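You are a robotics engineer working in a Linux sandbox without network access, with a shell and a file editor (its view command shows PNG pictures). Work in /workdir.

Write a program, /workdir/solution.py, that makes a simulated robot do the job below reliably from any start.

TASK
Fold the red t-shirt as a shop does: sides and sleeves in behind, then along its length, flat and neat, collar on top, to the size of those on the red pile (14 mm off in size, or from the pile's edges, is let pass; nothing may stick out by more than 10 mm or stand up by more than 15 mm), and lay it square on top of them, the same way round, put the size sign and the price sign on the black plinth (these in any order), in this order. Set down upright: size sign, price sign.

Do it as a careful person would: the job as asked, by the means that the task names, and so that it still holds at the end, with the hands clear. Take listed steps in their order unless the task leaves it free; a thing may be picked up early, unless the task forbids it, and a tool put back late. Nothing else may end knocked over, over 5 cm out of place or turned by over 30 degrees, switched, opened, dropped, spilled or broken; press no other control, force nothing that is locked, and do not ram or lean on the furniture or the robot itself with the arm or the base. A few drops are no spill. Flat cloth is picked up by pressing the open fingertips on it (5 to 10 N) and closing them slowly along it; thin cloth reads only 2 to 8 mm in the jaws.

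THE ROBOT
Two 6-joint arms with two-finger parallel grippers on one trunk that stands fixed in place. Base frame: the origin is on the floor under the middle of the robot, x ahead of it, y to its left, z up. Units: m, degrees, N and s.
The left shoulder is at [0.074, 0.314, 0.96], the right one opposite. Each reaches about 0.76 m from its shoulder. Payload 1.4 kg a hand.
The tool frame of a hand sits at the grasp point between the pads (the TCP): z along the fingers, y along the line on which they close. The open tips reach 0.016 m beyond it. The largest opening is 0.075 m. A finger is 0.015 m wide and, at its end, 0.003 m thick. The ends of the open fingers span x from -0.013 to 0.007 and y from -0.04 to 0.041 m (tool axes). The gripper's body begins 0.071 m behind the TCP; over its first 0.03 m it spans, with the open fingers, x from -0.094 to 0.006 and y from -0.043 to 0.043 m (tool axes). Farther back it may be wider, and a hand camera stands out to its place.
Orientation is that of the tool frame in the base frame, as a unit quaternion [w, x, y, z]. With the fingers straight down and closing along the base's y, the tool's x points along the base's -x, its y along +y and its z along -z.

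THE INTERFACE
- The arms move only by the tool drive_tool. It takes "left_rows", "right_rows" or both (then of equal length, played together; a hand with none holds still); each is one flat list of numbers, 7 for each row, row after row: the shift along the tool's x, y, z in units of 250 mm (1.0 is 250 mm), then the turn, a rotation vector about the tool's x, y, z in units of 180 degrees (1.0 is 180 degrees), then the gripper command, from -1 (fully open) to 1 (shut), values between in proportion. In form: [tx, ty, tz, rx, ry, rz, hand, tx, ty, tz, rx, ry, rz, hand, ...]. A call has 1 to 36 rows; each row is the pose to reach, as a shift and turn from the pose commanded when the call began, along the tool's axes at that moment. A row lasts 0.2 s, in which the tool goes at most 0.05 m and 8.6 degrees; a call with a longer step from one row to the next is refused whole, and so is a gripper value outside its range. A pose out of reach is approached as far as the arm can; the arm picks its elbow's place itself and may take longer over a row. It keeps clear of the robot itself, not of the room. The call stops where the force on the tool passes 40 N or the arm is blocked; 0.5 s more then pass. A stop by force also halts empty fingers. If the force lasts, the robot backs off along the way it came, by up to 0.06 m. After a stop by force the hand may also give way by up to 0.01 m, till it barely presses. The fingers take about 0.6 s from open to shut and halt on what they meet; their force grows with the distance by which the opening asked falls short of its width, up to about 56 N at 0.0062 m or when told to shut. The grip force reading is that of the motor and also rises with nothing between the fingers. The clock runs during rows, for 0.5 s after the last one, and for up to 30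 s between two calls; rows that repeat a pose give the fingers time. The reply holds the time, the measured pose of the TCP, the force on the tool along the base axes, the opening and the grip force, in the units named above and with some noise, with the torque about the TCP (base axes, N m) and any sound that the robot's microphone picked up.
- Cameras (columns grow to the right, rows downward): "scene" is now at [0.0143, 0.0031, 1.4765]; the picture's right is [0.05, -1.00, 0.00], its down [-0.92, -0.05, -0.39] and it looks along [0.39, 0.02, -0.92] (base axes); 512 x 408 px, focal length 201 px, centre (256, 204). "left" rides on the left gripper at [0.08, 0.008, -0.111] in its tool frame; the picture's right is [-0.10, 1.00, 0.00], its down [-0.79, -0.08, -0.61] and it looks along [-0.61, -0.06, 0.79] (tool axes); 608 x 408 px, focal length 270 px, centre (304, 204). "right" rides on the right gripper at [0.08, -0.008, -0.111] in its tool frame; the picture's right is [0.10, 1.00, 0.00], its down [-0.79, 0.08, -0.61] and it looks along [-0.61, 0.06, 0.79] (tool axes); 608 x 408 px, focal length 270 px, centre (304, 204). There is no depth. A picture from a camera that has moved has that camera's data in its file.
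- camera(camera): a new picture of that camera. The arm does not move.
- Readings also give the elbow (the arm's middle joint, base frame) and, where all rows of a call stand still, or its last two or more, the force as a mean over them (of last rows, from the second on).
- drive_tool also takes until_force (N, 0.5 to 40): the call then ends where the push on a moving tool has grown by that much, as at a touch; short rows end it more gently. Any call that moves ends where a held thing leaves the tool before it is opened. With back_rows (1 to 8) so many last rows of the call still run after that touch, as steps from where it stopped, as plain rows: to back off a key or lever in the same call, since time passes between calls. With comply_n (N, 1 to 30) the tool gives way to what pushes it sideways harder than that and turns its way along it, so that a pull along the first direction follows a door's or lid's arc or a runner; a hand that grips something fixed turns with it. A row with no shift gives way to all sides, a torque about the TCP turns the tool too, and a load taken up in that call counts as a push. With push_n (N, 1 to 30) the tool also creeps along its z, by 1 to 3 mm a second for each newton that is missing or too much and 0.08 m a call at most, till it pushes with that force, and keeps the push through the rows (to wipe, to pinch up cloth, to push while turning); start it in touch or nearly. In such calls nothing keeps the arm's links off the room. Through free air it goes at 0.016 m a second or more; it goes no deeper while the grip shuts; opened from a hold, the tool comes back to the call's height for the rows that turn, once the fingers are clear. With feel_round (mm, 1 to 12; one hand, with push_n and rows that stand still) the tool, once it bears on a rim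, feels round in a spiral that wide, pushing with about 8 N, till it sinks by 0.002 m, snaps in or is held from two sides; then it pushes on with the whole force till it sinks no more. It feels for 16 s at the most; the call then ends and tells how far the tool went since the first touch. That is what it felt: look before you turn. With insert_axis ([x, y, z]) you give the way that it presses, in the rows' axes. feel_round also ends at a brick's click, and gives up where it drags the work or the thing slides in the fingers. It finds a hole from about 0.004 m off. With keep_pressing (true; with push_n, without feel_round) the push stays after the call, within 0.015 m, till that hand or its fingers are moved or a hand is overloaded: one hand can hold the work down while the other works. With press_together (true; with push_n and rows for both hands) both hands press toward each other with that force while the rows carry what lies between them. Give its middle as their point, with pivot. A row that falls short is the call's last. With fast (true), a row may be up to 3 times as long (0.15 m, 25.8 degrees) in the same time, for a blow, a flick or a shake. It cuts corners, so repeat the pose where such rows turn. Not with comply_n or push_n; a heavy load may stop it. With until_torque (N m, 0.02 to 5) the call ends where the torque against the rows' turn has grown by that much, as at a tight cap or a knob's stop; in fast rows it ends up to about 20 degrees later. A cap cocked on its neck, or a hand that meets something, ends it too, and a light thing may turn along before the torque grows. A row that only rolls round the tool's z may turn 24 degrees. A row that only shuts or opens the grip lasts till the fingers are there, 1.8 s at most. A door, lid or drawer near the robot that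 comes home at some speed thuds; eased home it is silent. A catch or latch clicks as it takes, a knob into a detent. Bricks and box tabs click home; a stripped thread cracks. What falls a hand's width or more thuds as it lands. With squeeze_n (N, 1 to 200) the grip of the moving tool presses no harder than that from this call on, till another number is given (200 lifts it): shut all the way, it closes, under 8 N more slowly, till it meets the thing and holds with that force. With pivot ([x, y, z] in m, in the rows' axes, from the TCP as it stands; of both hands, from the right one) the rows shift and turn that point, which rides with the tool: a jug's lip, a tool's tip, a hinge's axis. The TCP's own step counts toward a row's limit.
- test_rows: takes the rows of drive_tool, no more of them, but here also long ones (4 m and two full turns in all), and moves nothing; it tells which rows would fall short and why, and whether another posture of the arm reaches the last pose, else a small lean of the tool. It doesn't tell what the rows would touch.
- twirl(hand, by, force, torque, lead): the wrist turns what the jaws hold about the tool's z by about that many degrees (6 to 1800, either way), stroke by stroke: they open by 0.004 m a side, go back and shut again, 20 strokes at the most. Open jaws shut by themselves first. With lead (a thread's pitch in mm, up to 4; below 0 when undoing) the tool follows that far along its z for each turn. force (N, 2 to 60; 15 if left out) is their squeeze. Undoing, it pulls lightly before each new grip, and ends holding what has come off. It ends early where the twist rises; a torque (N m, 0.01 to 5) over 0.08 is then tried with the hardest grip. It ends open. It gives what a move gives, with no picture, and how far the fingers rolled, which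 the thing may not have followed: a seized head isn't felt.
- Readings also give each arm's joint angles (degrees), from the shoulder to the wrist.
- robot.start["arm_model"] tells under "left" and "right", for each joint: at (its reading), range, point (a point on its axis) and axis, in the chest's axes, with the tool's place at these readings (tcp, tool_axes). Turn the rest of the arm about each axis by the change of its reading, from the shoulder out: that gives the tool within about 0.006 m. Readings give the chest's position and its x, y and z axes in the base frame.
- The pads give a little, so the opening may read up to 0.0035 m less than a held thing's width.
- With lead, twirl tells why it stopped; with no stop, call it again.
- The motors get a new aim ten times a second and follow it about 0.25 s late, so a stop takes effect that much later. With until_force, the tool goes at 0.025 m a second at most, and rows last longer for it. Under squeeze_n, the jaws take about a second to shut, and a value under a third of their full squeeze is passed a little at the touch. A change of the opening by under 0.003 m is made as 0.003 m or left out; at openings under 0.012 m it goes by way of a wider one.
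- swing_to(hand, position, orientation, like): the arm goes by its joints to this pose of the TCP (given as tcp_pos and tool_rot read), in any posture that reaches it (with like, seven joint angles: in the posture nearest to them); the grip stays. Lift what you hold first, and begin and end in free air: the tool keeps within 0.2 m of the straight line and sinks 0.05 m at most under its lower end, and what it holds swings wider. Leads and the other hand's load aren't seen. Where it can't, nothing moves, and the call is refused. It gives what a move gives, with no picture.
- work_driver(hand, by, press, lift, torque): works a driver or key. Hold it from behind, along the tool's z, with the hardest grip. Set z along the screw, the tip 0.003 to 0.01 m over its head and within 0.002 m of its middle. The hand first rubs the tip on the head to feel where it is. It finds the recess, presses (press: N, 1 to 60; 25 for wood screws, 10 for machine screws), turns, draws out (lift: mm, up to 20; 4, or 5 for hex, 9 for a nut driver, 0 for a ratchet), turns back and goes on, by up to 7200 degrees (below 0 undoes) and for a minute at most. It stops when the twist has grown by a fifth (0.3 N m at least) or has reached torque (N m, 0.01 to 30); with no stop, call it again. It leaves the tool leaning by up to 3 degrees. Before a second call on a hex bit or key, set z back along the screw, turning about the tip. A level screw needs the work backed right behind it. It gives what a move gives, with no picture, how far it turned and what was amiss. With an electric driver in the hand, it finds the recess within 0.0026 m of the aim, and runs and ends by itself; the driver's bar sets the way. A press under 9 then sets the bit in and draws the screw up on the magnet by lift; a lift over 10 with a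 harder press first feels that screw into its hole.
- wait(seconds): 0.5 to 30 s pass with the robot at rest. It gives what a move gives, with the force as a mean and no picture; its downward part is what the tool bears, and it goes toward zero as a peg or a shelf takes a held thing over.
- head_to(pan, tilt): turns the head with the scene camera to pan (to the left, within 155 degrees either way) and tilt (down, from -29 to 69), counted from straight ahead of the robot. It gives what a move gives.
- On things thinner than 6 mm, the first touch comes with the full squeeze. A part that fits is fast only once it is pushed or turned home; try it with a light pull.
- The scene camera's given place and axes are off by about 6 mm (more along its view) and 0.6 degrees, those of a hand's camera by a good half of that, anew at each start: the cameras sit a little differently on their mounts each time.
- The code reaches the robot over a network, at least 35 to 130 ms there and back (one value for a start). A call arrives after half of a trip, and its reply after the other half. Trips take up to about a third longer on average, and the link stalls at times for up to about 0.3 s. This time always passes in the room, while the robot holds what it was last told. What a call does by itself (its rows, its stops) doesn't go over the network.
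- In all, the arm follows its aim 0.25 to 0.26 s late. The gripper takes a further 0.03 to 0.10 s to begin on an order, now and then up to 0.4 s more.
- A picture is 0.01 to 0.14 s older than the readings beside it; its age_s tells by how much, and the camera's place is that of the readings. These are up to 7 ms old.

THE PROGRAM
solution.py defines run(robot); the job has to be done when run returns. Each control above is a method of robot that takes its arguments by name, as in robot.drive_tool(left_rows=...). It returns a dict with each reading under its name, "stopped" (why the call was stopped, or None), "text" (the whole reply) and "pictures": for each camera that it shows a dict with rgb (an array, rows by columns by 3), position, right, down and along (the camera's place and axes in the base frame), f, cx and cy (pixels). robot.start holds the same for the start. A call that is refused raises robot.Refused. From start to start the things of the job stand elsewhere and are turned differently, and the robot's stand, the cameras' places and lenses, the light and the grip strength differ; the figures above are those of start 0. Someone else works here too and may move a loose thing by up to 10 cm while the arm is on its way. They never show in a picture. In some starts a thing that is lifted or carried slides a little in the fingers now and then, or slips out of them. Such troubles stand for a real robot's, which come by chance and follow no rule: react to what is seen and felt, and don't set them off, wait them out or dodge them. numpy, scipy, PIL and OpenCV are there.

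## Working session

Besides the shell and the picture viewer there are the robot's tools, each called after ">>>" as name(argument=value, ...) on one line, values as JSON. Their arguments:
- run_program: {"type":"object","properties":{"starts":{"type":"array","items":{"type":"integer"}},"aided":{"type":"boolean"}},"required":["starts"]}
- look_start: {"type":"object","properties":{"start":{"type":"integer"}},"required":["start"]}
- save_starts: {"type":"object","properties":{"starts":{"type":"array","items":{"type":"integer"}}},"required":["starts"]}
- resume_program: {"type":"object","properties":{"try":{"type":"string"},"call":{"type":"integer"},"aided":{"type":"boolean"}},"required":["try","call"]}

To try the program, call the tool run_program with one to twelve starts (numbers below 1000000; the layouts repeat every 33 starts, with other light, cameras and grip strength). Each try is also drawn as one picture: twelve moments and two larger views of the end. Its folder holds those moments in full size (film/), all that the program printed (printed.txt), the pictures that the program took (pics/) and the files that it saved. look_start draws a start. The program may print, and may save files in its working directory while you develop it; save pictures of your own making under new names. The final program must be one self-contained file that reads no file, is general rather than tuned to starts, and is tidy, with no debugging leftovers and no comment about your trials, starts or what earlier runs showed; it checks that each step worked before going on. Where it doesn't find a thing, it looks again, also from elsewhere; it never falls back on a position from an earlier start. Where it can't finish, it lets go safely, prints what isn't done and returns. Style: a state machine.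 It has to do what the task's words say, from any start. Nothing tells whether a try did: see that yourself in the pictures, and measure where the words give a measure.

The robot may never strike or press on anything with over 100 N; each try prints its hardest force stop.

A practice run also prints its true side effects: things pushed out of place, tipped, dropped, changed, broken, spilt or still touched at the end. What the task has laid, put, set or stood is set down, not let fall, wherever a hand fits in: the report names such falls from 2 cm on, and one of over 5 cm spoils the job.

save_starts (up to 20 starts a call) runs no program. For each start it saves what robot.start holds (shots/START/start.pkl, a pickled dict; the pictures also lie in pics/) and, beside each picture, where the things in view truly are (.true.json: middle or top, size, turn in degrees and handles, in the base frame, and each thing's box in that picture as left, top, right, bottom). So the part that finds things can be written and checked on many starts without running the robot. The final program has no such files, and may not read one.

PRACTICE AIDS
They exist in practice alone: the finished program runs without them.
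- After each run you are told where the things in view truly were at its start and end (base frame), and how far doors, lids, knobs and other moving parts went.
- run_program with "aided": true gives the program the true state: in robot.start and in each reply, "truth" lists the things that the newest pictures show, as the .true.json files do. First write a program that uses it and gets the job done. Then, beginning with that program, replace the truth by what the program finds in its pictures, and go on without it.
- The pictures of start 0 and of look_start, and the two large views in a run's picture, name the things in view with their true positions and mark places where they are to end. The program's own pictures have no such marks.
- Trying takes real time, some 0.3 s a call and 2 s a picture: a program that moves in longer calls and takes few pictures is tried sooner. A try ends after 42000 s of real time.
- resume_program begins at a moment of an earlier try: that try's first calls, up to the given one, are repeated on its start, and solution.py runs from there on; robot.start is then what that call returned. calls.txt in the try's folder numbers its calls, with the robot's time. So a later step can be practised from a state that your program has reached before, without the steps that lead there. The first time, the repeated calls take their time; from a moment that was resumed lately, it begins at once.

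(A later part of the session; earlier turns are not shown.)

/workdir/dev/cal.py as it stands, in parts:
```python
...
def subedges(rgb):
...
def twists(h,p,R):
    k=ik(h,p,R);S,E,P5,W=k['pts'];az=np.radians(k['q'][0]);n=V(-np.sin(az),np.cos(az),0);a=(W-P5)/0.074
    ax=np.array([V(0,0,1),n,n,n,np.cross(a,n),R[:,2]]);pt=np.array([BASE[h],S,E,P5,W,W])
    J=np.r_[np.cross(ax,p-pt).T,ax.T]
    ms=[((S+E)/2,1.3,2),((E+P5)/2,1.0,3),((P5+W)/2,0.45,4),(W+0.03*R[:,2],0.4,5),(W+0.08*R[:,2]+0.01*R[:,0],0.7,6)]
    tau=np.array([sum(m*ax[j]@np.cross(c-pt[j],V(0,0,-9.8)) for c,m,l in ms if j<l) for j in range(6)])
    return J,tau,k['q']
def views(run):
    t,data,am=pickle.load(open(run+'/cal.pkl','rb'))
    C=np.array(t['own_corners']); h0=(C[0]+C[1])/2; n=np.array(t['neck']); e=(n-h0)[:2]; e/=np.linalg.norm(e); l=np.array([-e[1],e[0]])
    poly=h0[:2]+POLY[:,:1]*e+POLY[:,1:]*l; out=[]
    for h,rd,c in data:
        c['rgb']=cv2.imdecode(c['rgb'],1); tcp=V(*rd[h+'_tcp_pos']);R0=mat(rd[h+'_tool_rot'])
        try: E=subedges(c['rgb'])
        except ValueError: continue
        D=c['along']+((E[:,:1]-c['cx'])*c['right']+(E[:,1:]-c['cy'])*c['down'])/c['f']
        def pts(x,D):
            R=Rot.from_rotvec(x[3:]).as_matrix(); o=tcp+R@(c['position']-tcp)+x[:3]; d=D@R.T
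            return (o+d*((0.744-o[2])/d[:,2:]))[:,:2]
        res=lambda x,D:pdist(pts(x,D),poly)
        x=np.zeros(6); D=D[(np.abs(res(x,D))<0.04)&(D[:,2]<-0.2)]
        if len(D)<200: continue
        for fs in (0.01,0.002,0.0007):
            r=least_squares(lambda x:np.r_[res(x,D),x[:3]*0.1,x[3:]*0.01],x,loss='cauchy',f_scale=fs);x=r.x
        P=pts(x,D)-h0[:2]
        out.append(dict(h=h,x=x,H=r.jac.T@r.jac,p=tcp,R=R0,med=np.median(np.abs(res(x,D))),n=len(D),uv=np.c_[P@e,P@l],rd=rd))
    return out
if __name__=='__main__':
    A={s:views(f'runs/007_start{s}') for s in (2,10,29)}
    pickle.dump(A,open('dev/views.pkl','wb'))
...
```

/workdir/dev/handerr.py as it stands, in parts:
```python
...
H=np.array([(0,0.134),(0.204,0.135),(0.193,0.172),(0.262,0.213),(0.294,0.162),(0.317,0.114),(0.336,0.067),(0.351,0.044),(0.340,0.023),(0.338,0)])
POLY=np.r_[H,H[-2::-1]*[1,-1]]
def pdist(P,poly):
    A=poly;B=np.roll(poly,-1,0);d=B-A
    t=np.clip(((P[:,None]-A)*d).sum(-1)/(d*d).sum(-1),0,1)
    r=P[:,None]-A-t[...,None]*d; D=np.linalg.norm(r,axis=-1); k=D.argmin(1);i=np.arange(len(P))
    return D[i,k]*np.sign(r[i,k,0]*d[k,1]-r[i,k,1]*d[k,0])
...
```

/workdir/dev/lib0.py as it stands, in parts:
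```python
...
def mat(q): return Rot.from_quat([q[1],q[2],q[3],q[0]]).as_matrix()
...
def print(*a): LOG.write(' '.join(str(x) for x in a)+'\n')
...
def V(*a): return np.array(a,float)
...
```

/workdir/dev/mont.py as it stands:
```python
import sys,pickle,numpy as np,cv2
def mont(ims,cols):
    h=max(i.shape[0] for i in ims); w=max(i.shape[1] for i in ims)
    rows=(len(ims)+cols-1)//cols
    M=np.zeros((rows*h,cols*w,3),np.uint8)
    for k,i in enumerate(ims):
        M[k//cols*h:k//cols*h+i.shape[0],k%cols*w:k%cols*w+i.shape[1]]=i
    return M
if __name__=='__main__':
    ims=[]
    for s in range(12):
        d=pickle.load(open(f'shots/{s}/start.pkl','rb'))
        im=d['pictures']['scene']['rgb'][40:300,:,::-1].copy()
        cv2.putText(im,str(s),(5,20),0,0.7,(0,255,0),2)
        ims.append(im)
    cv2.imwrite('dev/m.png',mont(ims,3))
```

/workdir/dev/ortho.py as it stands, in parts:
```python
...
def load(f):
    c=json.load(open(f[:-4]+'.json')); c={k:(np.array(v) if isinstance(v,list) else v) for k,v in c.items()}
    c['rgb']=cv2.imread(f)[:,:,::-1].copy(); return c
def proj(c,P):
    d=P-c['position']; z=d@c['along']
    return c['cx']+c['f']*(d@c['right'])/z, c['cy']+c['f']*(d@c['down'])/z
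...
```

```bash
cd /workdir; cat > dev/cal2.py <<'E'
from cal import *
A=pickle.load(open('dev/views.pkl','rb'))
uv=np.concatenate([v['uv'] for s in A for v in A[s]])
im=np.zeros((800,1000),'f4'); i=((0.38-uv[:,0])/0.0005).astype(int); j=((0.25-uv[:,1])/0.0005).astype(int); ok=(i>=0)&(i<800)&(j>=0)&(j<1000)
np.add.at(im,(i[ok],j[ok]),1); im=cv2.cvtColor(np.clip(im*25,0,255).astype('u1'),cv2.COLOR_GRAY2BGR)
for p in POLY: cv2.circle(im,(int((0.25-p[1])/0.0005),int((0.38-p[0])/0.0005)),3,(0,0,255),1)
cv2.imwrite('dev/m.png',im)
def design(v,model):
    J,tau,q=twists(v['h'],v['p'],v['R']); cols=[J]
    R=v['R'];c=R@V(0.08,0,-0.111)
    if 'm' in model: cols.append(np.block([[R,np.array([np.cross(R[:,k],-c) for k in range(3)]).T],[np.zeros((3,3)),R]]))
    if 'c' in model: cols.append((J*tau/V(1,10,5,1,.3,.1))[:,1:5])
    if 'b' in model: cols.append((J*np.tanh(tau/0.03))[:,3:6])
    if 'w' in model: cols.append(np.r_[np.eye(3),np.zeros((3,3))])
    return np.concatenate(cols,1)
for s in A:
  for h in ('left','right'):
    vs=[v for v in A[s] if v['h']==h and v['med']<0.0009]
    for model in ('','m','mc','mcb'):
        N=0;r=0
        for v in vs:
            X=design(v,model); Cv=np.linalg.inv(v['H'])*0.004**2+np.diag([0.0005**2]*3+[0.002**2]*3); W=np.linalg.inv(Cv); N=N+X.T@W@X; r=r+X.T@W@v['x']
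        pr=[0.02,0.02,0.02,0.04,0.04,0.06]+([0.003]*3+[0.005]*3 if 'm' in model else [])+([0.02]*4 if 'c' in model else [])+([0.02]*3 if 'b' in model else [])
        a=np.linalg.solve(N+np.diag(1/np.array(pr)**2),r)
        E=np.array([v['x']-design(v,model)@a for v in vs])
        print(s,h,len(vs),'%-4s'%model,'res',(np.median(np.abs(E[:,:3]),0)*1480).round(1),np.degrees(np.median(np.abs(E[:,3:]),0)*1.48).round(2),'dq',np.degrees(a[:6]).round(1),(a[6:9]*1e3).round(1),np.degrees(a[9:]).round(1))
E
python3 dev/cal2.py
```

```text
2 left 30      res [3.5 3.4 3.3] [0.74 0.87 0.69] dq [ 0.  -0.3  0.5 -0.7  1.2 -3.5] [] []
2 left 30 m    res [3.2 3.  2.8] [0.66 0.44 0.55] dq [-0.1  0.   0.5 -0.8  1.1 -4. ] [ 0.4 -1.1 -1.6] [-0.7 -0.4 -0. ]
2 left 30 mc   res [2.4 3.5 2. ] [0.67 0.4  0.5 ] dq [-0.1 -1.4  0.3 -0.8  1.1 -4. ] [ 0.4 -1.   0.3] [-0.7 -0.4 -0.   1.   0.5  0.3  0. ]
2 left 30 mcb  res [2.4 3.4 2. ] [0.7  0.43 0.55] dq [-0.1 -1.4  0.4 -0.9  1.1 -4. ] [ 0.5 -1.   0.1] [-0.7 -0.4 -0.   1.   0.4  0.3 -0.1  0.   0.1  0.2]
2 right 30      res [3.5 5.9 1.7] [0.28 0.61 0.87] dq [ 1.   0.9 -0.6 -1.  -3.3  2.3] [] []
2 right 30 m    res [2.1 2.9 2. ] [0.42 0.35 0.69] dq [ 1.2  0.2  0.4 -1.3 -3.3  2.8] [-3.8  2.3  3.3] [ 0.7 -0.2 -0. ]
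2 right 30 mc   res [2.1 2.8 1.7] [0.52 0.42 0.63] dq [ 1.2 -1.4  0.7 -1.4 -3.2  2.8] [-3.8  2.9  6.2] [ 0.8 -0.2 -0.   1.   0.   0.4  0.1]
2 right 30 mcb  res [2.  2.7 1.8] [0.52 0.41 0.65] dq [ 1.2 -1.3  0.7 -1.4 -3.2  2.8] [-3.8  2.9  6. ] [ 0.8 -0.1 -0.   0.9  0.   0.4  0.1  0.1 -0.   0.1]
10 left 30      res [4.1 7.1 5.3] [0.89 0.74 1.  ] dq [-1.2 -2.6  2.8 -3.   1.1  0.9] [] []
10 left 30 m    res [3.5 4.5 3.5] [0.75 0.7  0.85] dq [-1.  -0.6  1.5 -3.2  0.9  0.7] [  5.1  -1.1 -11.8] [-0.4 -0.3  0. ]
10 left 30 mc   res [2.4 4.3 1.7] [0.62 0.64 0.75] dq [-1.1 -3.6  2.2 -3.   1.   0.6] [ 5.3 -1.1 -6.6] [-0.4 -0.3  0.   2.  -0.2  0.5  0.4]
10 left 30 mcb  res [2.4 4.2 1.7] [0.63 0.62 0.79] dq [-1.1 -3.6  2.3 -3.1  1.   0.6] [ 5.4 -1.1 -6.7] [-0.4 -0.3  0.   1.9 -0.2  0.4  0.2  0.   0.1  0.3]
10 right 30      res [4.1 4.1 4.1] [0.66 0.65 0.67] dq [ 0.8 -1.3  2.6 -3.9  0.6  1.9] [] []
10 right 30 m    res [3.  3.1 3.3] [0.73 0.7  0.77] dq [ 0.6 -0.3  2.  -4.   0.7  1.8] [ 2.8  1.  -5.2] [-0.1 -0.3 -0. ]
10 right 30 mc   res [2.2 3.  2.1] [0.45 0.47 0.85] dq [ 0.5 -4.4  3.4 -4.   0.9  1.7] [2.5 2.5 2.8] [ 0.2 -0.2 -0.   2.3 -0.2  0.2  0.5]
10 right 30 mcb  res [2.1 3.  2.1] [0.5  0.47 0.8 ] dq [ 0.5 -4.3  3.5 -4.1  0.8  1.8] [2.5 2.5 2.5] [ 0.1 -0.2 -0.   2.3 -0.3  0.1  0.4  0.3  0.1  0.1]
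29 left 30      res [9.  3.  1.8] [0.87 1.03 0.81] dq [ 0.4  0.7 -0.3  1.9  0.5  0.3] [] []
29 left 30 m    res [9.9 5.  2.2] [1.01 1.83 1.11] dq [0.8 0.1 0.3 1.8 0.3 0.3] [-1.9 -6.9  4. ] [-0.8 -0.1  0.1]
29 left 30 mc   res [8.4 4.4 3. ] [0.9  1.14 0.99] dq [0.8 1.8 3.  3.2 0.3 0.5] [-1.1 -6.6  5.8] [-0.6 -0.2  0.1 -0.8 -4.9  1.6 -0.1]
29 left 30 mcb  res [7.9 4.8 2.9] [0.97 1.1  1.08] dq [0.8 1.9 3.3 3.1 0.3 0.5] [-1.1 -6.5  5.4] [-0.5 -0.2  0.1 -0.8 -5.1  1.3 -0.4  0.1  0.1  0.6]
29 right 29      res [3.8 5.8 3.8] [0.67 0.75 0.53] dq [-1.4  1.6 -0.1  1.3  1.5 -3.5] [] []
29 right 29 m    res [2.7 4.  2.8] [0.76 0.88 0.44] dq [-1.3  0.6 -0.7  2.4  1.5 -3.5] [ 3.9 -3.7  7.2] [-0.   0.3  0. ]
29 right 29 mc   res [3.1 3.3 2.4] [0.8  0.8  0.44] dq [-1.3  1.5 -2.3  2.7  1.5 -3.5] [ 4.4 -3.5  6.7] [-0.   0.3  0.  -0.3  0.7  0.7 -0.1]
29 right 29 mcb  res [3.1 3.3 2.4] [0.81 0.78 0.45] dq [-1.3  1.5 -2.2  2.6  1.5 -3.5] [ 4.3 -3.5  6.5] [-0.   0.3  0.  -0.4  0.6  0.6 -0.1  0.1 -0.  -0. ]
```

View /workdir/dev/m.png

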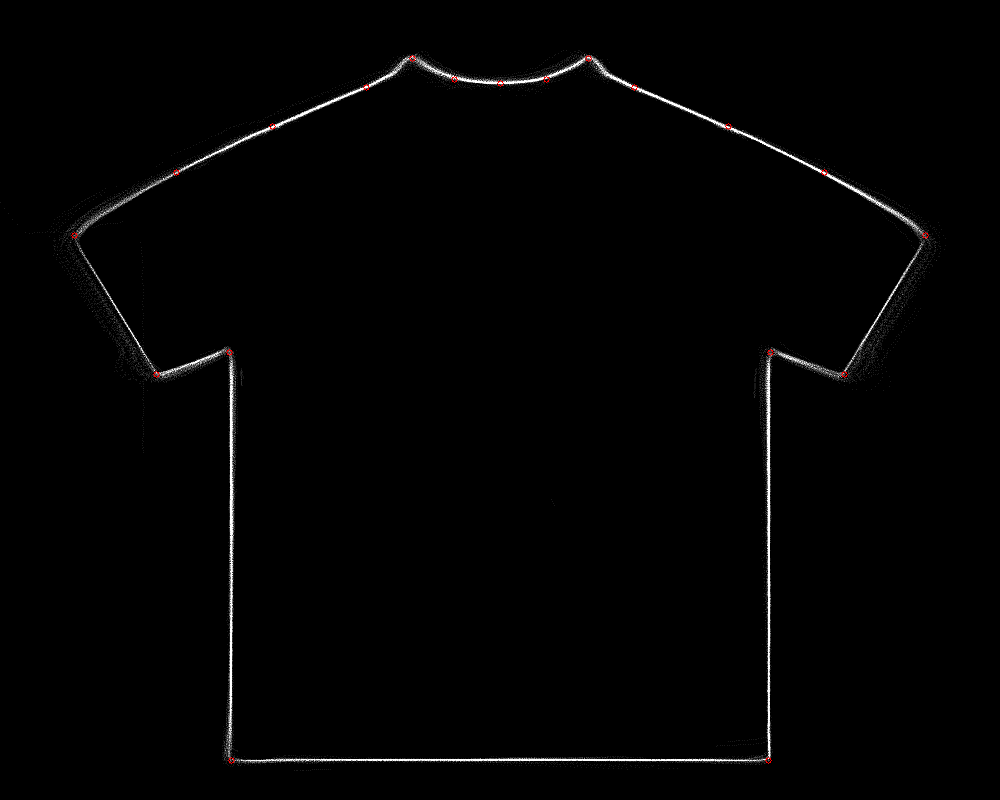

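```bash
cd /workdir; cat > dev/cal3.py <<'E'
from cal import *
H0=np.array([(0,0.0),(0,0.134),(0.1,0.134),(0.204,0.135),(0.193,0.172),(0.262,0.213),(0.272,0.199),(0.294,0.162),(0.317,0.114),(0.343,0.053),(0.351,0.044),(0.343,0.030),(0.340,0.016),(0.338,0)])
def full(H): return np.r_[H,H[-2:0:-1]*[1,-1]]
def prep(run):
    t,data,am=pickle.load(open(run+'/cal.pkl','rb'))
    C=np.array(t['own_corners']); h0=(C[0]+C[1])/2; n=np.array(t['neck']); yaw=np.arctan2(*(n-h0)[1::-1]); out=[]
    for h,rd,c in data:
        c['rgb']=cv2.imdecode(c['rgb'],1); tcp=V(*rd[h+'_tcp_pos']);R0=mat(rd[h+'_tool_rot'])
        E=subedges(c['rgb']); E=E[np.linspace(0,len(E)-1,110).astype(int)]
        J,tau,q=twists(h,tcp,R0)
        out.append(dict(h=h,xy=(E-[c['cx'],c['cy']])/c['f'],Rc=np.c_[c['right'],c['down'],c['along']],o=c['position'],p=tcp,J=J,tau=tau))
    return out,V(h0[0],h0[1],yaw)
def solve(vs,F0,use,free_t=False,Hh=H0):
    npar=6+6+4+2+3
    mask=np.array([1]*6+[('m' in use)]*6+[('c' in use)]*4+['f' in use,'k' in use]+[('b' in use)]*3,float)
    pr=np.array([0.02,0.02,0.02,0.04,0.04,0.06]+[0.003]*3+[0.005]*3+[0.02]*4+[0.02,0.03]+[0.01]*3)
    def pts(x):
        P=[];Z=[]
        for v in vs:
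            a=(x[:npar] if v['h']=='left' else x[npar:2*npar])*mask
            dq=a[:6].copy(); dq[1:5]+=a[12:16]*(v['tau']/V(1,10,5,1,.3,.1))[1:5]; dq[3:6]+=a[18:21]*np.tanh(v['tau'][3:6]/0.02)
            e=v['J']@dq; R=Rot.from_rotvec(e[3:]).as_matrix()
            Rc=R@v['Rc']; o=v['p']+e[:3]+R@(v['o']-v['p'])+Rc@a[6:9]; Rc=Rc@Rot.from_rotvec(a[9:12]).as_matrix()
            xy=v['xy']*(1+a[16]+a[17]*(v['xy']**2).sum(1,keepdims=True))
            d=np.c_[xy,np.ones(len(xy))]@Rc.T; s=(0.7435-o[2])/d[:,2:]; P.append((o+d*s)[:,:2]); Z.append(s[:,0])
        F=F0+x[2*npar:2*npar+3]; c,s=np.cos(F[2]),np.sin(F[2])
        return (np.concatenate(P)-F[:2])@np.array([[c,-s],[s,c]]),np.concatenate(Z)
    def tm(x): return Hh+(x[2*npar+3:].reshape(-1,2) if free_t else 0)
    x=np.zeros(2*npar+3+(Hh.size if free_t else 0))
    for fs,gate in ((10,0.04),(2,0.015),(0.5,0.006)):
        P,Z=pts(x); ok=(np.abs(pdist(P,full(Hh)))<gate)&(Z>0)&~((np.abs(P[:,1])>0.165)&(P[:,0]<0.26))
        def res(x):
            P,Z=pts(x); r=pdist(P[ok],full(tm(x)))/Z[ok]*270
            r=np.sign(r)*fs*np.sqrt(np.log1p((r/fs)**2))
            return np.r_[r,x[:npar]/pr,x[npar:2*npar]/pr,x[2*npar+3:]/0.001]
        x=least_squares(res,x,x_scale=0.01,max_nfev=8).x
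    P,Z=pts(x); r=pdist(P[ok],full(tm(x)))/Z[ok]*270
    print(use,'med px %.2f  90%% %.2f'%(np.median(np.abs(r)),np.percentile(np.abs(r),90)),'frame',(x[2*npar:2*npar+2]*1e3).round(1),np.degrees(x[2*npar+2]).round(2))
    for a in (x[:npar],x[npar:2*npar]): print('    dq',np.degrees(a[:6]).round(1),'m',(a[6:9]*1e3).round(1),np.degrees(a[9:12]).round(2),'c',np.degrees(a[12:16]).round(2),'fk',a[16:18].round(3),'b',np.degrees(a[18:]).round(2))
    if free_t: print((tm(x)*1000).round(1).tolist())
if __name__=='__main__':
  for s in (2,10,29):
    vs,F0=prep(f'runs/007_start{s}')
    for use in ('m','mc','mcfk'): solve(vs,F0,use)
    solve(vs,F0,'mcfkb',True)
E
time python3 dev/cal3.py
```

```text
m med px 0.90  90% 2.51 frame [ 5.5 -1.6] 0.27
    dq [ 0.1  0.4 -0.3 -0.7  1.1 -4. ] m [-1.3 -0.5 -0.2] [-0.38  0.59  0.48] c [ 0. -0. -0.  0.] fk [ 0. -0.] b [-0. -0.  0.]
    dq [ 0.9  0.6 -0.1 -1.4 -3.3  2.1] m [1.2 0.6 4.9] [-0.19 -0.44 -0.23] c [ 0. -0.  0.  0.] fk [-0. -0.] b [-0. -0. -0.]
mc med px 0.76  90% 2.24 frame [ 2.1 -3.3] 0.02
    dq [-0.3 -0.1 -0.3 -1.   1.  -3.9] m [ 0.2  0.2 -0.6] [-0.33  0.42  0.33] c [ 0.26  0.58  0.1  -0.04] fk [-0. -0.] b [0. 0. 0.]
    dq [ 0.8 -1.6  0.8 -1.6 -3.3  2.5] m [ 2.  -2.1  6.6] [-0.29 -0.49 -0.37] c [0.97 0.36 0.27 0.19] fk [ 0. -0.] b [-0. -0. -0.]
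mcfk med px 0.75  90% 2.18 frame [ 1.7 -2.8] 0.1
    dq [-0.2 -0.4 -0.1 -1.   1.  -3.9] m [-0.2 -0.2 -3.6] [-0.34  0.46  0.37] c [0.36 0.56 0.13 0.  ] fk [-0.012 -0.003] b [-0. -0.  0.]
    dq [ 0.9 -2.   0.6 -1.3 -3.2  2.4] m [ 2.3 -4.   3.2] [-0.3  -0.51 -0.41] c [1.12 0.41 0.57 0.31] fk [-0.017 -0.006] b [-0.  0.  0.]
mcfkb med px 0.52  90% 1.93 frame [ 1.6 -1.3] 0.22
    dq [-0.1 -1.   0.4 -0.9  1.  -4. ] m [-0.8 -0.1 -2.3] [-0.26  0.5   0.44] c [0.63 0.37 0.2  0.02] fk [-0.008 -0.   ] b [ 0.01  0.06 -0.02]
    dq [ 1.1 -1.9  0.7 -1.5 -3.2  2.4] m [ 2.7 -2.8  3.2] [-0.27 -0.55 -0.39] c [1.09 0.35 0.46 0.26] fk [-0.011 -0.004] b [ 0.04 -0.02  0.07]
[[-1.6, -0.0], [-1.8, 135.3], [100.0, 134.7], [204.4, 133.9], [190.3, 171.0], [262.7, 214.1], [273.3, 199.9], [294.6, 162.1], [316.7, 114.2], [342.8, 53.8], [352.6, 44.9], [343.9, 29.7], [340.2, 15.9], [338.9, -0.0]]
m med px 0.88  90% 2.52 frame [15.8  3.2] 0.54
    dq [ 0.3  0.3 -0.4 -2.8  1.1  1.4] m [-1.7  2.  -9.9] [-0.17  0.26  0.17] c [-0. -0.  0. -0.] fk [ 0. -0.] b [-0. -0.  0.]
    dq [ 0.   0.6 -0.6 -3.3  0.6  0.5] m [ 0.6 -0.8  0.6] [0.15 0.11 0.43] c [-0.  0.  0. -0.] fk [-0. -0.] b [ 0. -0.  0.]
mc med px 0.76  90% 2.20 frame [12.2  0.4] 0.01
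    dq [-0.4 -0.5 -0.7 -2.8  1.1  1.3] m [-1.2  1.9 -8.4] [-0.04  0.2   0.14] c [0.44 0.53 0.28 0.05] fk [0. 0.] b [ 0. -0.  0.]
    dq [-0.2 -1.9  0.8 -3.2  0.6  0.9] m [ 1.4 -3.3  2.8] [0.1  0.02 0.28] c [1.14 0.03 0.4  0.31] fk [0. 0.] b [ 0. -0. -0.]
mcfk med px 0.75  90% 2.12 frame [12.3  1.4] 0.17
    dq [-0.3 -0.8 -0.4 -2.7  1.1  1.3] m [ -0.5   1.4 -11.7] [-0.03  0.12  0.09] c [0.59 0.38 0.36 0.1 ] fk [-0.011 -0.005] b [-0. -0. -0.]
    dq [-0.  -2.3  0.5 -2.9  0.6  0.8] m [ 1.5 -5.2  0.2] [ 0.14 -0.01  0.28] c [ 1.29 -0.05  0.76  0.42] fk [-0.016 -0.006] b [ 0. -0.  0.]
mcfkb med px 0.47  90% 1.58 frame [13.3  1.8] 0.07
    dq [-0.2 -1.1  0.2 -3.1  1.1  1.3] m [-0.7  1.9 -8. ] [0.02 0.07 0.23] c [ 0.62  0.22  0.3  -0.02] fk [ 0.002 -0.   ] b [ 0.04  0.07 -0.06]
    dq [-0.  -2.3  0.9 -3.4  0.6  0.9] m [ 2.8 -5.5  2.6] [ 0.03 -0.12  0.14] c [ 1.16 -0.01  0.54  0.41] fk [-0.005  0.001] b [ 0.19 -0.03  0.07]
[[-1.7, 0.0], [-1.8, 134.3], [100.0, 133.8], [203.5, 133.6], [189.8, 170.8], [262.4, 214.3], [273.4, 200.1], [294.4, 162.1], [316.6, 114.0], [343.0, 54.2], [353.0, 45.1], [344.3, 29.4], [340.6, 15.9], [339.4, -0.1]]
m med px 0.93  90% 2.82 frame [-8.8 -0.2] -0.07
    dq [ 0.2  1.  -0.5  2.6  0.3  0.5] m [-1.   1.6 -0.2] [-0.1  -0.08 -0.04] c [ 0.  0.  0. -0.] fk [-0. -0.] b [-0. -0. -0.]
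    dq [-0.7  0.5  0.1  2.3  1.5 -2.9] m [-3.5 -7.1 -0.7] [0.16 0.04 0.02] c [-0.  0. -0. -0.] fk [-0. -0.] b [0. 0. 0.]
mc med px 0.77  90% 2.46 frame [-10.7   0.5] 0.17
    dq [ 0.2 -1.6 -0.   2.3  0.3  0.3] m [-1.5 -2.1  3.7] [-0.24 -0.04  0.06] c [1.17 0.81 0.68 0.28] fk [0. 0.] b [-0. -0.  0.]
    dq [-0.5 -0.6 -0.5  2.1  1.5 -2.8] m [-2.6 -8.2  1.4] [ 0.23 -0.08 -0.05] c [0.48 1.01 0.4  0.14] fk [-0.  0.] b [ 0. -0. -0.]
mcfk med px 0.75  90% 2.35 frame [-11.2   0.6] 0.18
    dq [ 0.2 -2.1  0.2  2.4  0.2  0.3] m [-1.6 -3.   1.5] [-0.28 -0.03  0.07] c [1.34 0.74 0.83 0.38] fk [-0.013  0.   ] b [ 0. -0. -0.]
    dq [-0.4 -0.9 -0.4  2.6  1.5 -2.9] m [-2.5 -9.8 -1.6] [ 0.18 -0.08 -0.  ] c [0.67 0.57 0.69 0.26] fk [-0.014 -0.008] b [-0.  0.  0.]
mcfkb med px 0.59  90% 2.14 frame [-11.4   1.9] 0.23
    dq [ 0.2 -1.2  0.3  2.4  0.3  0.4] m [-1.   0.4 -0.9] [-0.1  -0.12 -0.09] c [1.04 0.4  0.36 0.1 ] fk [-0.006 -0.003] b [0.11 0.09 0.07]
    dq [-0.2 -0.8  0.1  2.3  1.5 -2.8] m [-1.9 -9.8 -0.8] [ 0.17 -0.13 -0.07] c [ 0.67 -0.02  0.76  0.28] fk [-0.011 -0.005] b [ 0.29 -0.   -0.13]
[[-1.2, -0.0], [-1.3, 135.0], [100.0, 134.2], [204.2, 133.8], [190.4, 171.0], [262.5, 213.9], [273.1, 199.7], [294.1, 161.9], [316.6, 114.0], [342.9, 53.5], [352.4, 44.9], [343.9, 29.7], [340.3, 16.1], [339.1, 0.1]]
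real	2m58.703s
user	3m26.402s
sys	0m0.679s
```

```bash
cd /workdir; cat > dev/cal4.py <<'E'
from cal3 import *
H1=np.array([[-1.5,0],[-1.6,134.8],[100,134.2],[204,133.8],[190.2,171],[262.5,214.1],[273.3,199.9],[294.4,162],[316.6,114],[342.9,53.8],[352.6,45],[344,29.6],[340.3,16],[339.1,0]])/1000
def nearest(P,poly):
    A=poly;d=np.roll(poly,-1,0)-A
    t=np.clip(((P[:,None]-A)*d).sum(-1)/(d*d).sum(-1),0,1)
    r=P[:,None]-A-t[...,None]*d; D=np.linalg.norm(r,axis=-1); k=D.argmin(1);i=np.arange(len(P))
    n=np.c_[-d[:,1],d[:,0]]/np.linalg.norm(d,axis=1,keepdims=True)
    return (r[i,k]*n[k]).sum(1),n[k],k,t[i,k],D[i,k]
def design(v,use):
    J=v['J'];Rc=v['Rc'];cols=[J];pr=[0.015,0.015,0.015,0.04,0.04,0.06]
    if 'T' in use:
        J2=J.copy();J2[:3,3:]=0;cols=[J2]
    cols.append(np.block([[Rc,np.cross(Rc.T,v['p']-v['o']).T],[np.zeros((3,3)),Rc]]));pr+=[0.003]*3+[0.005]*3
    if 'c' in use: cols.append((J*v['tau']/V(1,10,5,1,.3,.1))[:,1:5]);pr+=[0.015]*4
    if 'w' in use: cols.append(np.eye(6)[:,:3]);pr+=[0.01]*3
    if 't' in use: J2=J[:,3:].copy();J2[3:]=0;cols.append(J2);pr+=[0.04]*3
    if 'b' in use: cols.append((J*np.tanh(v['tau']/0.02))[:,3:]);pr+=[0.01]*3
    return np.concatenate(cols,1),np.array(pr)
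def solve(vs,F0,use,Hh=H1,show=True):
    X=[design(v,use)[0] for v in vs];pr=design(vs[0],use)[1];m=len(pr)
    nT=Hh.size; x=np.zeros(2*m+3+2+nT); x[2*m+3]=0.002
    PR=np.r_[pr,pr,[1e-6 if 'F' in use else 1]*3,0.002,0.01 if 'f' in use else 1e-7,[0.002 if 'o' in use else 1e-7]*nT]
    for it,fs in enumerate([15,10,6,4,2,1,.7,.5,.5,.5,.5,.5]):
        N=np.diag(1/PR**2);g0=-x/PR**2;rs=[]
        F=F0+x[2*m:2*m+3];c,s=np.cos(F[2]),np.sin(F[2]);Q=np.array([[c,-s],[s,c]])
        Ht=Hh+x[2*m+5:].reshape(-1,2);poly=full(Ht);nh=len(Ht)
        for v,D in zip(vs,X):
            o0=0 if v['h']=='left' else m; e=D@x[o0:o0+m];R=Rot.from_rotvec(e[3:]).as_matrix()
            p=v['p']+e[:3];o=p+R@(v['o']-v['p']);Rc=R@v['Rc'];d=np.c_[v['xy']*(1+x[2*m+4]),np.ones(len(v['xy']))]@Rc.T
            sc=(0.742-o[2])/d[:,2];P=o+d*sc[:,None];uv=(P[:,:2]-F[:2])@Q
            r,n,k,t,dist=nearest(uv,poly);nw=np.c_[n@Q.T,0*r];g=nw.copy();g[:,2]=-(nw*d).sum(1)/d[:,2];gn=np.linalg.norm(g,axis=1)
            r=r-x[2*m+3]*(gn-1)
            A=np.zeros((len(r),len(x)));A[:,o0:o0+m]=np.c_[g,np.cross(P-p,g)]@D
            A[:,2*m:2*m+2]=-nw[:,:2];A[:,2*m+2]=n[:,0]*uv[:,1]-n[:,1]*uv[:,0];A[:,2*m+3]=-(gn-1)
            A[:,2*m+4]=(g*(v['xy']@Rc[:,:2].T)).sum(1)*sc
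            for kk,ww in ((k,1-t),((k+1)%len(poly),t)):
                j=np.where(kk<nh,kk,2*nh-2-kk);sg=np.where(kk<nh,1,-1);i=np.arange(len(r))
                np.add.at(A,(i,2*m+5+2*j),-n[:,0]*ww);np.add.at(A,(i,2*m+6+2*j),-n[:,1]*ww*sg)
            u=270/sc/gn;ok=(sc>0)&(dist<0.04)&~((np.abs(uv[:,1])>0.165)&(uv[:,0]<0.262))
            w=ok*u*u/(1+(r*u/fs)**2);N+=A.T@(A*w[:,None]);g0-=A.T@(w*r);rs.append((r*u)[ok])
        x+=np.linalg.solve(N,g0)
    r=np.abs(np.concatenate(rs))
    if show:
        print('%-7s med %.3f 90%% %.2f'%(use,np.median(r),np.percentile(r,90)),'frame',(x[2*m:2*m+2]*1e3).round(1),np.degrees(x[2*m+2]).round(2),'rho %.1f f %.3f'%(x[2*m+3]*1e3,x[2*m+4]))
        if show>1:
            for a in (x[:m],x[m:2*m]): print('    dq',np.degrees(a[:6]).round(1),'m',(a[6:9]*1e3).round(1),np.degrees(a[9:12]).round(2),'c',np.degrees(a[12:16]).round(2),(a[16:]*1e3).round(1))
    return x,m
if __name__=='__main__':
  import os
  if not os.path.exists('dev/prep.pkl'): pickle.dump({s:prep(f'runs/007_start{s}') for s in (2,10,29)},open('dev/prep.pkl','wb'))
  for s,(vs,F0) in pickle.load(open('dev/prep.pkl','rb')).items():
    for use in ('co','cTo','cwo','cto','cwto','cwob','cwof','cwoF'): x,m=solve(vs,F0,use,show=1+(use in('cwoF','cwto')))
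    print(((H1.ravel()+x[2*m+5:])*1e3).round(1).tolist())
E
time python3 dev/cal4.py
```

```text
co      med 0.386 90% 1.26 frame [ 2.9 -1.3] 0.23 rho -0.4 f -0.000
cTo     med 0.547 90% 1.92 frame [ 1.  -2.4] -0.09 rho -0.6 f -0.000
cwo     med 0.402 90% 1.21 frame [ 3.3 -0.1] 0.61 rho -0.6 f -0.000
cto     med 0.362 90% 1.23 frame [ 2.8 -2.3] 0.08 rho -0.4 f -0.000
cwto    med 0.343 90% 1.20 frame [ 3.3 -1.3] 0.3 rho -0.2 f -0.000
    dq [-0.1 -0.4  0.2 -1.2  1.4 -4. ] m [-0.4  0.6 -1.3] [-0.2   0.48  0.35] c [ 0.26  0.26  0.15 -0.01] [ -1.1   2.2  -1.6   2.8 -20.2   0.8]
    dq [ 1.2 -1.5  0.9 -1.7 -3.5  2.5] m [ 1.3 -3.   7.4] [-0.18 -0.45 -0.34] c [0.86 0.07 0.51 0.24] [ 1.1 -2.2  0.2  2.6 12.8 12.8]
cwob    med 0.391 90% 1.19 frame [ 3.3 -0.1] 0.52 rho -0.7 f -0.000
cwof    med 0.381 90% 1.19 frame [ 3.  -0.3] 0.56 rho -0.6 f -0.006
cwoF    med 0.400 90% 1.24 frame [ 0. -0.] 0.0 rho -0.6 f -0.000
    dq [-0.4 -1.   0.4 -0.9  1.1 -4. ] m [-0.9  1.2 -1.9] [-0.2   0.54  0.41] c [ 0.52  0.15  0.13 -0.04] [-2.3  3.8 -5. ]
    dq [ 0.8 -1.3  0.8 -1.7 -3.3  2.5] m [ 2.5 -3.1  6.5] [-0.28 -0.53 -0.41] c [0.82 0.19 0.45 0.24] [-4.1  1.3  0.2]
[-2.1, -0.0, -2.2, 135.1, 100.0, 134.7, 204.0, 134.0, 188.7, 170.3, 263.7, 214.3, 273.6, 200.0, 294.9, 161.8, 316.8, 114.6, 343.2, 54.2, 352.9, 45.6, 344.1, 29.7, 340.4, 16.2, 339.2, -0.0]
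co      med 0.352 90% 1.14 frame [13.6  0.8] 0.05 rho -0.2 f 0.000
cTo     med 0.624 90% 2.31 frame [ 9.4 -0.6] -0.05 rho -2.6 f -0.000
cwo     med 0.352 90% 1.14 frame [13.5  0.9] 0.05 rho -0.2 f 0.000
cto     med 0.330 90% 1.07 frame [13.9  2.1] 0.19 rho -0.1 f 0.000
cwto    med 0.323 90% 1.04 frame [14.5  2.3] 0.15 rho -0.1 f 0.000
    dq [-0.2 -0.6 -0.2 -3.2  1.2  1.3] m [-0.5  1.2 -8.8] [-0.07  0.13  0.13] c [0.36 0.37 0.29 0.09] [ 0.1  1.4  0.   3.2 -6.8 -4.1]
    dq [ 0.  -2.1  1.  -3.2  0.4  1.1] m [ 0.8 -5.9  4.2] [0.04 0.13 0.1 ] c [ 1.03 -0.17  0.64  0.39] [-0.2 -1.4 -0.5 -9.7 15.9  6.4]
cwob    med 0.339 90% 1.08 frame [14.1  2. ] 0.15 rho -0.3 f 0.000
cwof    med 0.353 90% 1.14 frame [13.5  0.9] 0.05 rho -0.3 f 0.000
cwoF    med 0.352 90% 1.15 frame [0. 0.] 0.0 rho -0.3 f 0.000
    dq [-0.3 -1.1 -0.  -3.1  1.1  1.3] m [-0.9  1.1 -8.2] [-0.07  0.15  0.16] c [0.6  0.36 0.35 0.09] [-13.1  -0.9  -1.3]
    dq [-0.2 -1.9  0.8 -3.3  0.6  1.1] m [ 2.  -5.3  3.5] [0.02 0.07 0.01] c [1.03 0.04 0.5  0.42] [-13.7  -0.5   0.2]
[-1.5, -0.0, -1.5, 134.4, 100.0, 133.8, 203.8, 133.7, 188.9, 170.4, 263.8, 213.4, 273.5, 200.2, 294.7, 161.8, 316.5, 114.3, 342.0, 55.9, 353.0, 45.2, 344.6, 29.8, 340.6, 16.2, 339.4, -0.1]
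co      med 0.511 90% 1.48 frame [-9.8  0.8] 0.11 rho 0.8 f -0.000
cTo     med 0.691 90% 2.11 frame [-5.2 -1.6] 0.56 rho 2.8 f 0.000
cwo     med 0.485 90% 1.47 frame [-10.7   1.3] 0.21 rho 0.4 f -0.000
cto     med 0.440 90% 1.35 frame [-9.8  0.7] 0.11 rho 0.2 f 0.000
cwto    med 0.416 90% 1.32 frame [-10.1   2.2] 0.55 rho -0.1 f 0.000
    dq [ 0.4 -1.8  0.1  2.7  0.6  0.4] m [-1.   0.5  0.5] [-0.08 -0.05 -0.01] c [1.08 0.51 0.58 0.13] [ -2.3   2.1  -6.1  -5.  -17.7  -6.5]
    dq [ 0.1 -1.5  0.5  2.5  1.1 -2.8] m [-2.5 -7.3  1.1] [ 0.29 -0.01  0.05] c [0.75 0.09 0.6  0.08] [  2.3  -2.1  -6.   -5.7  21.7 -20.6]
cwob    med 0.471 90% 1.45 frame [-10.9   1.7] 0.3 rho 0.2 f -0.000
cwof    med 0.465 90% 1.49 frame [-10.5   1.1] 0.11 rho 0.6 f -0.006
cwoF    med 0.482 90% 1.47 frame [-0.  0.] 0.0 rho 0.5 f -0.000
    dq [-0.  -1.5 -0.   2.6  0.3  0.4] m [-1.9  1.1  0.4] [-0.04 -0.    0.06] c [1.09 0.6  0.48 0.12] [11.  -0.3 -5.1]
    dq [-0.4 -1.5  0.4  2.5  1.4 -2.8] m [-2.2 -7.9  1.5] [ 0.25 -0.15 -0.07] c [0.81 0.11 0.64 0.16] [ 9.8 -0.9 -5.1]
[-1.6, 0.1, -1.5, 134.8, 100.0, 134.2, 204.1, 133.8, 189.9, 169.1, 262.4, 214.4, 272.7, 199.7, 294.3, 161.4, 316.6, 114.7, 343.0, 53.9, 352.6, 46.4, 344.0, 29.1, 340.3, 16.3, 339.1, 0.1]
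real	0m10.374s
user	0m9.813s
sys	0m0.779s
```

```bash
cd /workdir; cat > dev/tips.py <<'E'
from cal4 import *
from ortho import proj
from mont import mont
ims=[]
P=pickle.load(open('dev/prep.pkl','rb'))
for s in (2,10,29):
    x,m=solve(*P[s],'cwo',show=0)
    t,data,am=pickle.load(open(f'runs/007_start{s}/cal.pkl','rb'))
    for hh,a in (('left',x[:m]),('right',x[m:2*m])):
        L=[(rd,c) for h,rd,c in data if h==hh]
        st=np.array([cv2.imdecode(c['rgb'],1) for rd,c in L]); im=np.percentile(st.max(-1),80,axis=0).astype('u1')
        rd,c=L[0];p=V(*rd[hh+'_tcp_pos']);R=mat(rd[hh+'_tool_rot']);Rc=np.c_[c['right'],c['down'],c['along']]
        o=c['position']+Rc@a[6:9];Rc2=Rc@Rot.from_rotvec(a[9:12]).as_matrix()
        c2=dict(c,position=o,right=Rc2[:,0],down=Rc2[:,1],along=Rc2[:,2])
        T=np.array([p+R@V(0.007,sg*0.0385,0.016) for sg in (-1,1)])
        big=cv2.cvtColor(cv2.resize(im[145:215,205:405],None,fx=4,fy=4,interpolation=cv2.INTER_CUBIC),cv2.COLOR_GRAY2BGR)
        for cc,col in ((c,(0,0,255)),(c2,(0,255,0))):
            for u,v in zip(*proj(cc,T)): cv2.circle(big,(int((u-205)*4),int((v-145)*4)),3,col,-1)
        print(s,hh,np.array(proj(c,T)).T.round(1).ravel(),np.array(proj(c2,T)).T.round(1).ravel(),(R.T@(c['position']-p)).round(4))
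        ims.append(big)
cv2.imwrite('dev/m.png',mont(ims,2))
E
python3 dev/tips.py
```

```text
2 left [231.9 173.6 373.7 161.5] [231.5 171.  371.4 158.2] [ 0.0803  0.0086 -0.1111]
2 right [231.4 160.8 372.6 172.9] [226.  163.3 373.9 176.7] [ 0.0804 -0.0067 -0.1121]
10 left [230.7 173.8 373.5 161.5] [235.3 173.4 370.4 161.4] [ 0.0795  0.0083 -0.1105]
10 right [230.5 160.6 371.9 172.8] [224.5 169.9 369.5 182. ] [ 0.0804 -0.0067 -0.1119]
29 left [231.6 173.  373.5 160.6] [234.8 170.8 377.5 158.1] [ 0.0798  0.0087 -0.1113]
29 right [231.7 160.7 373.  172.8] [235.9 176.1 378.5 188. ] [ 0.0804 -0.0068 -0.112 ]
```

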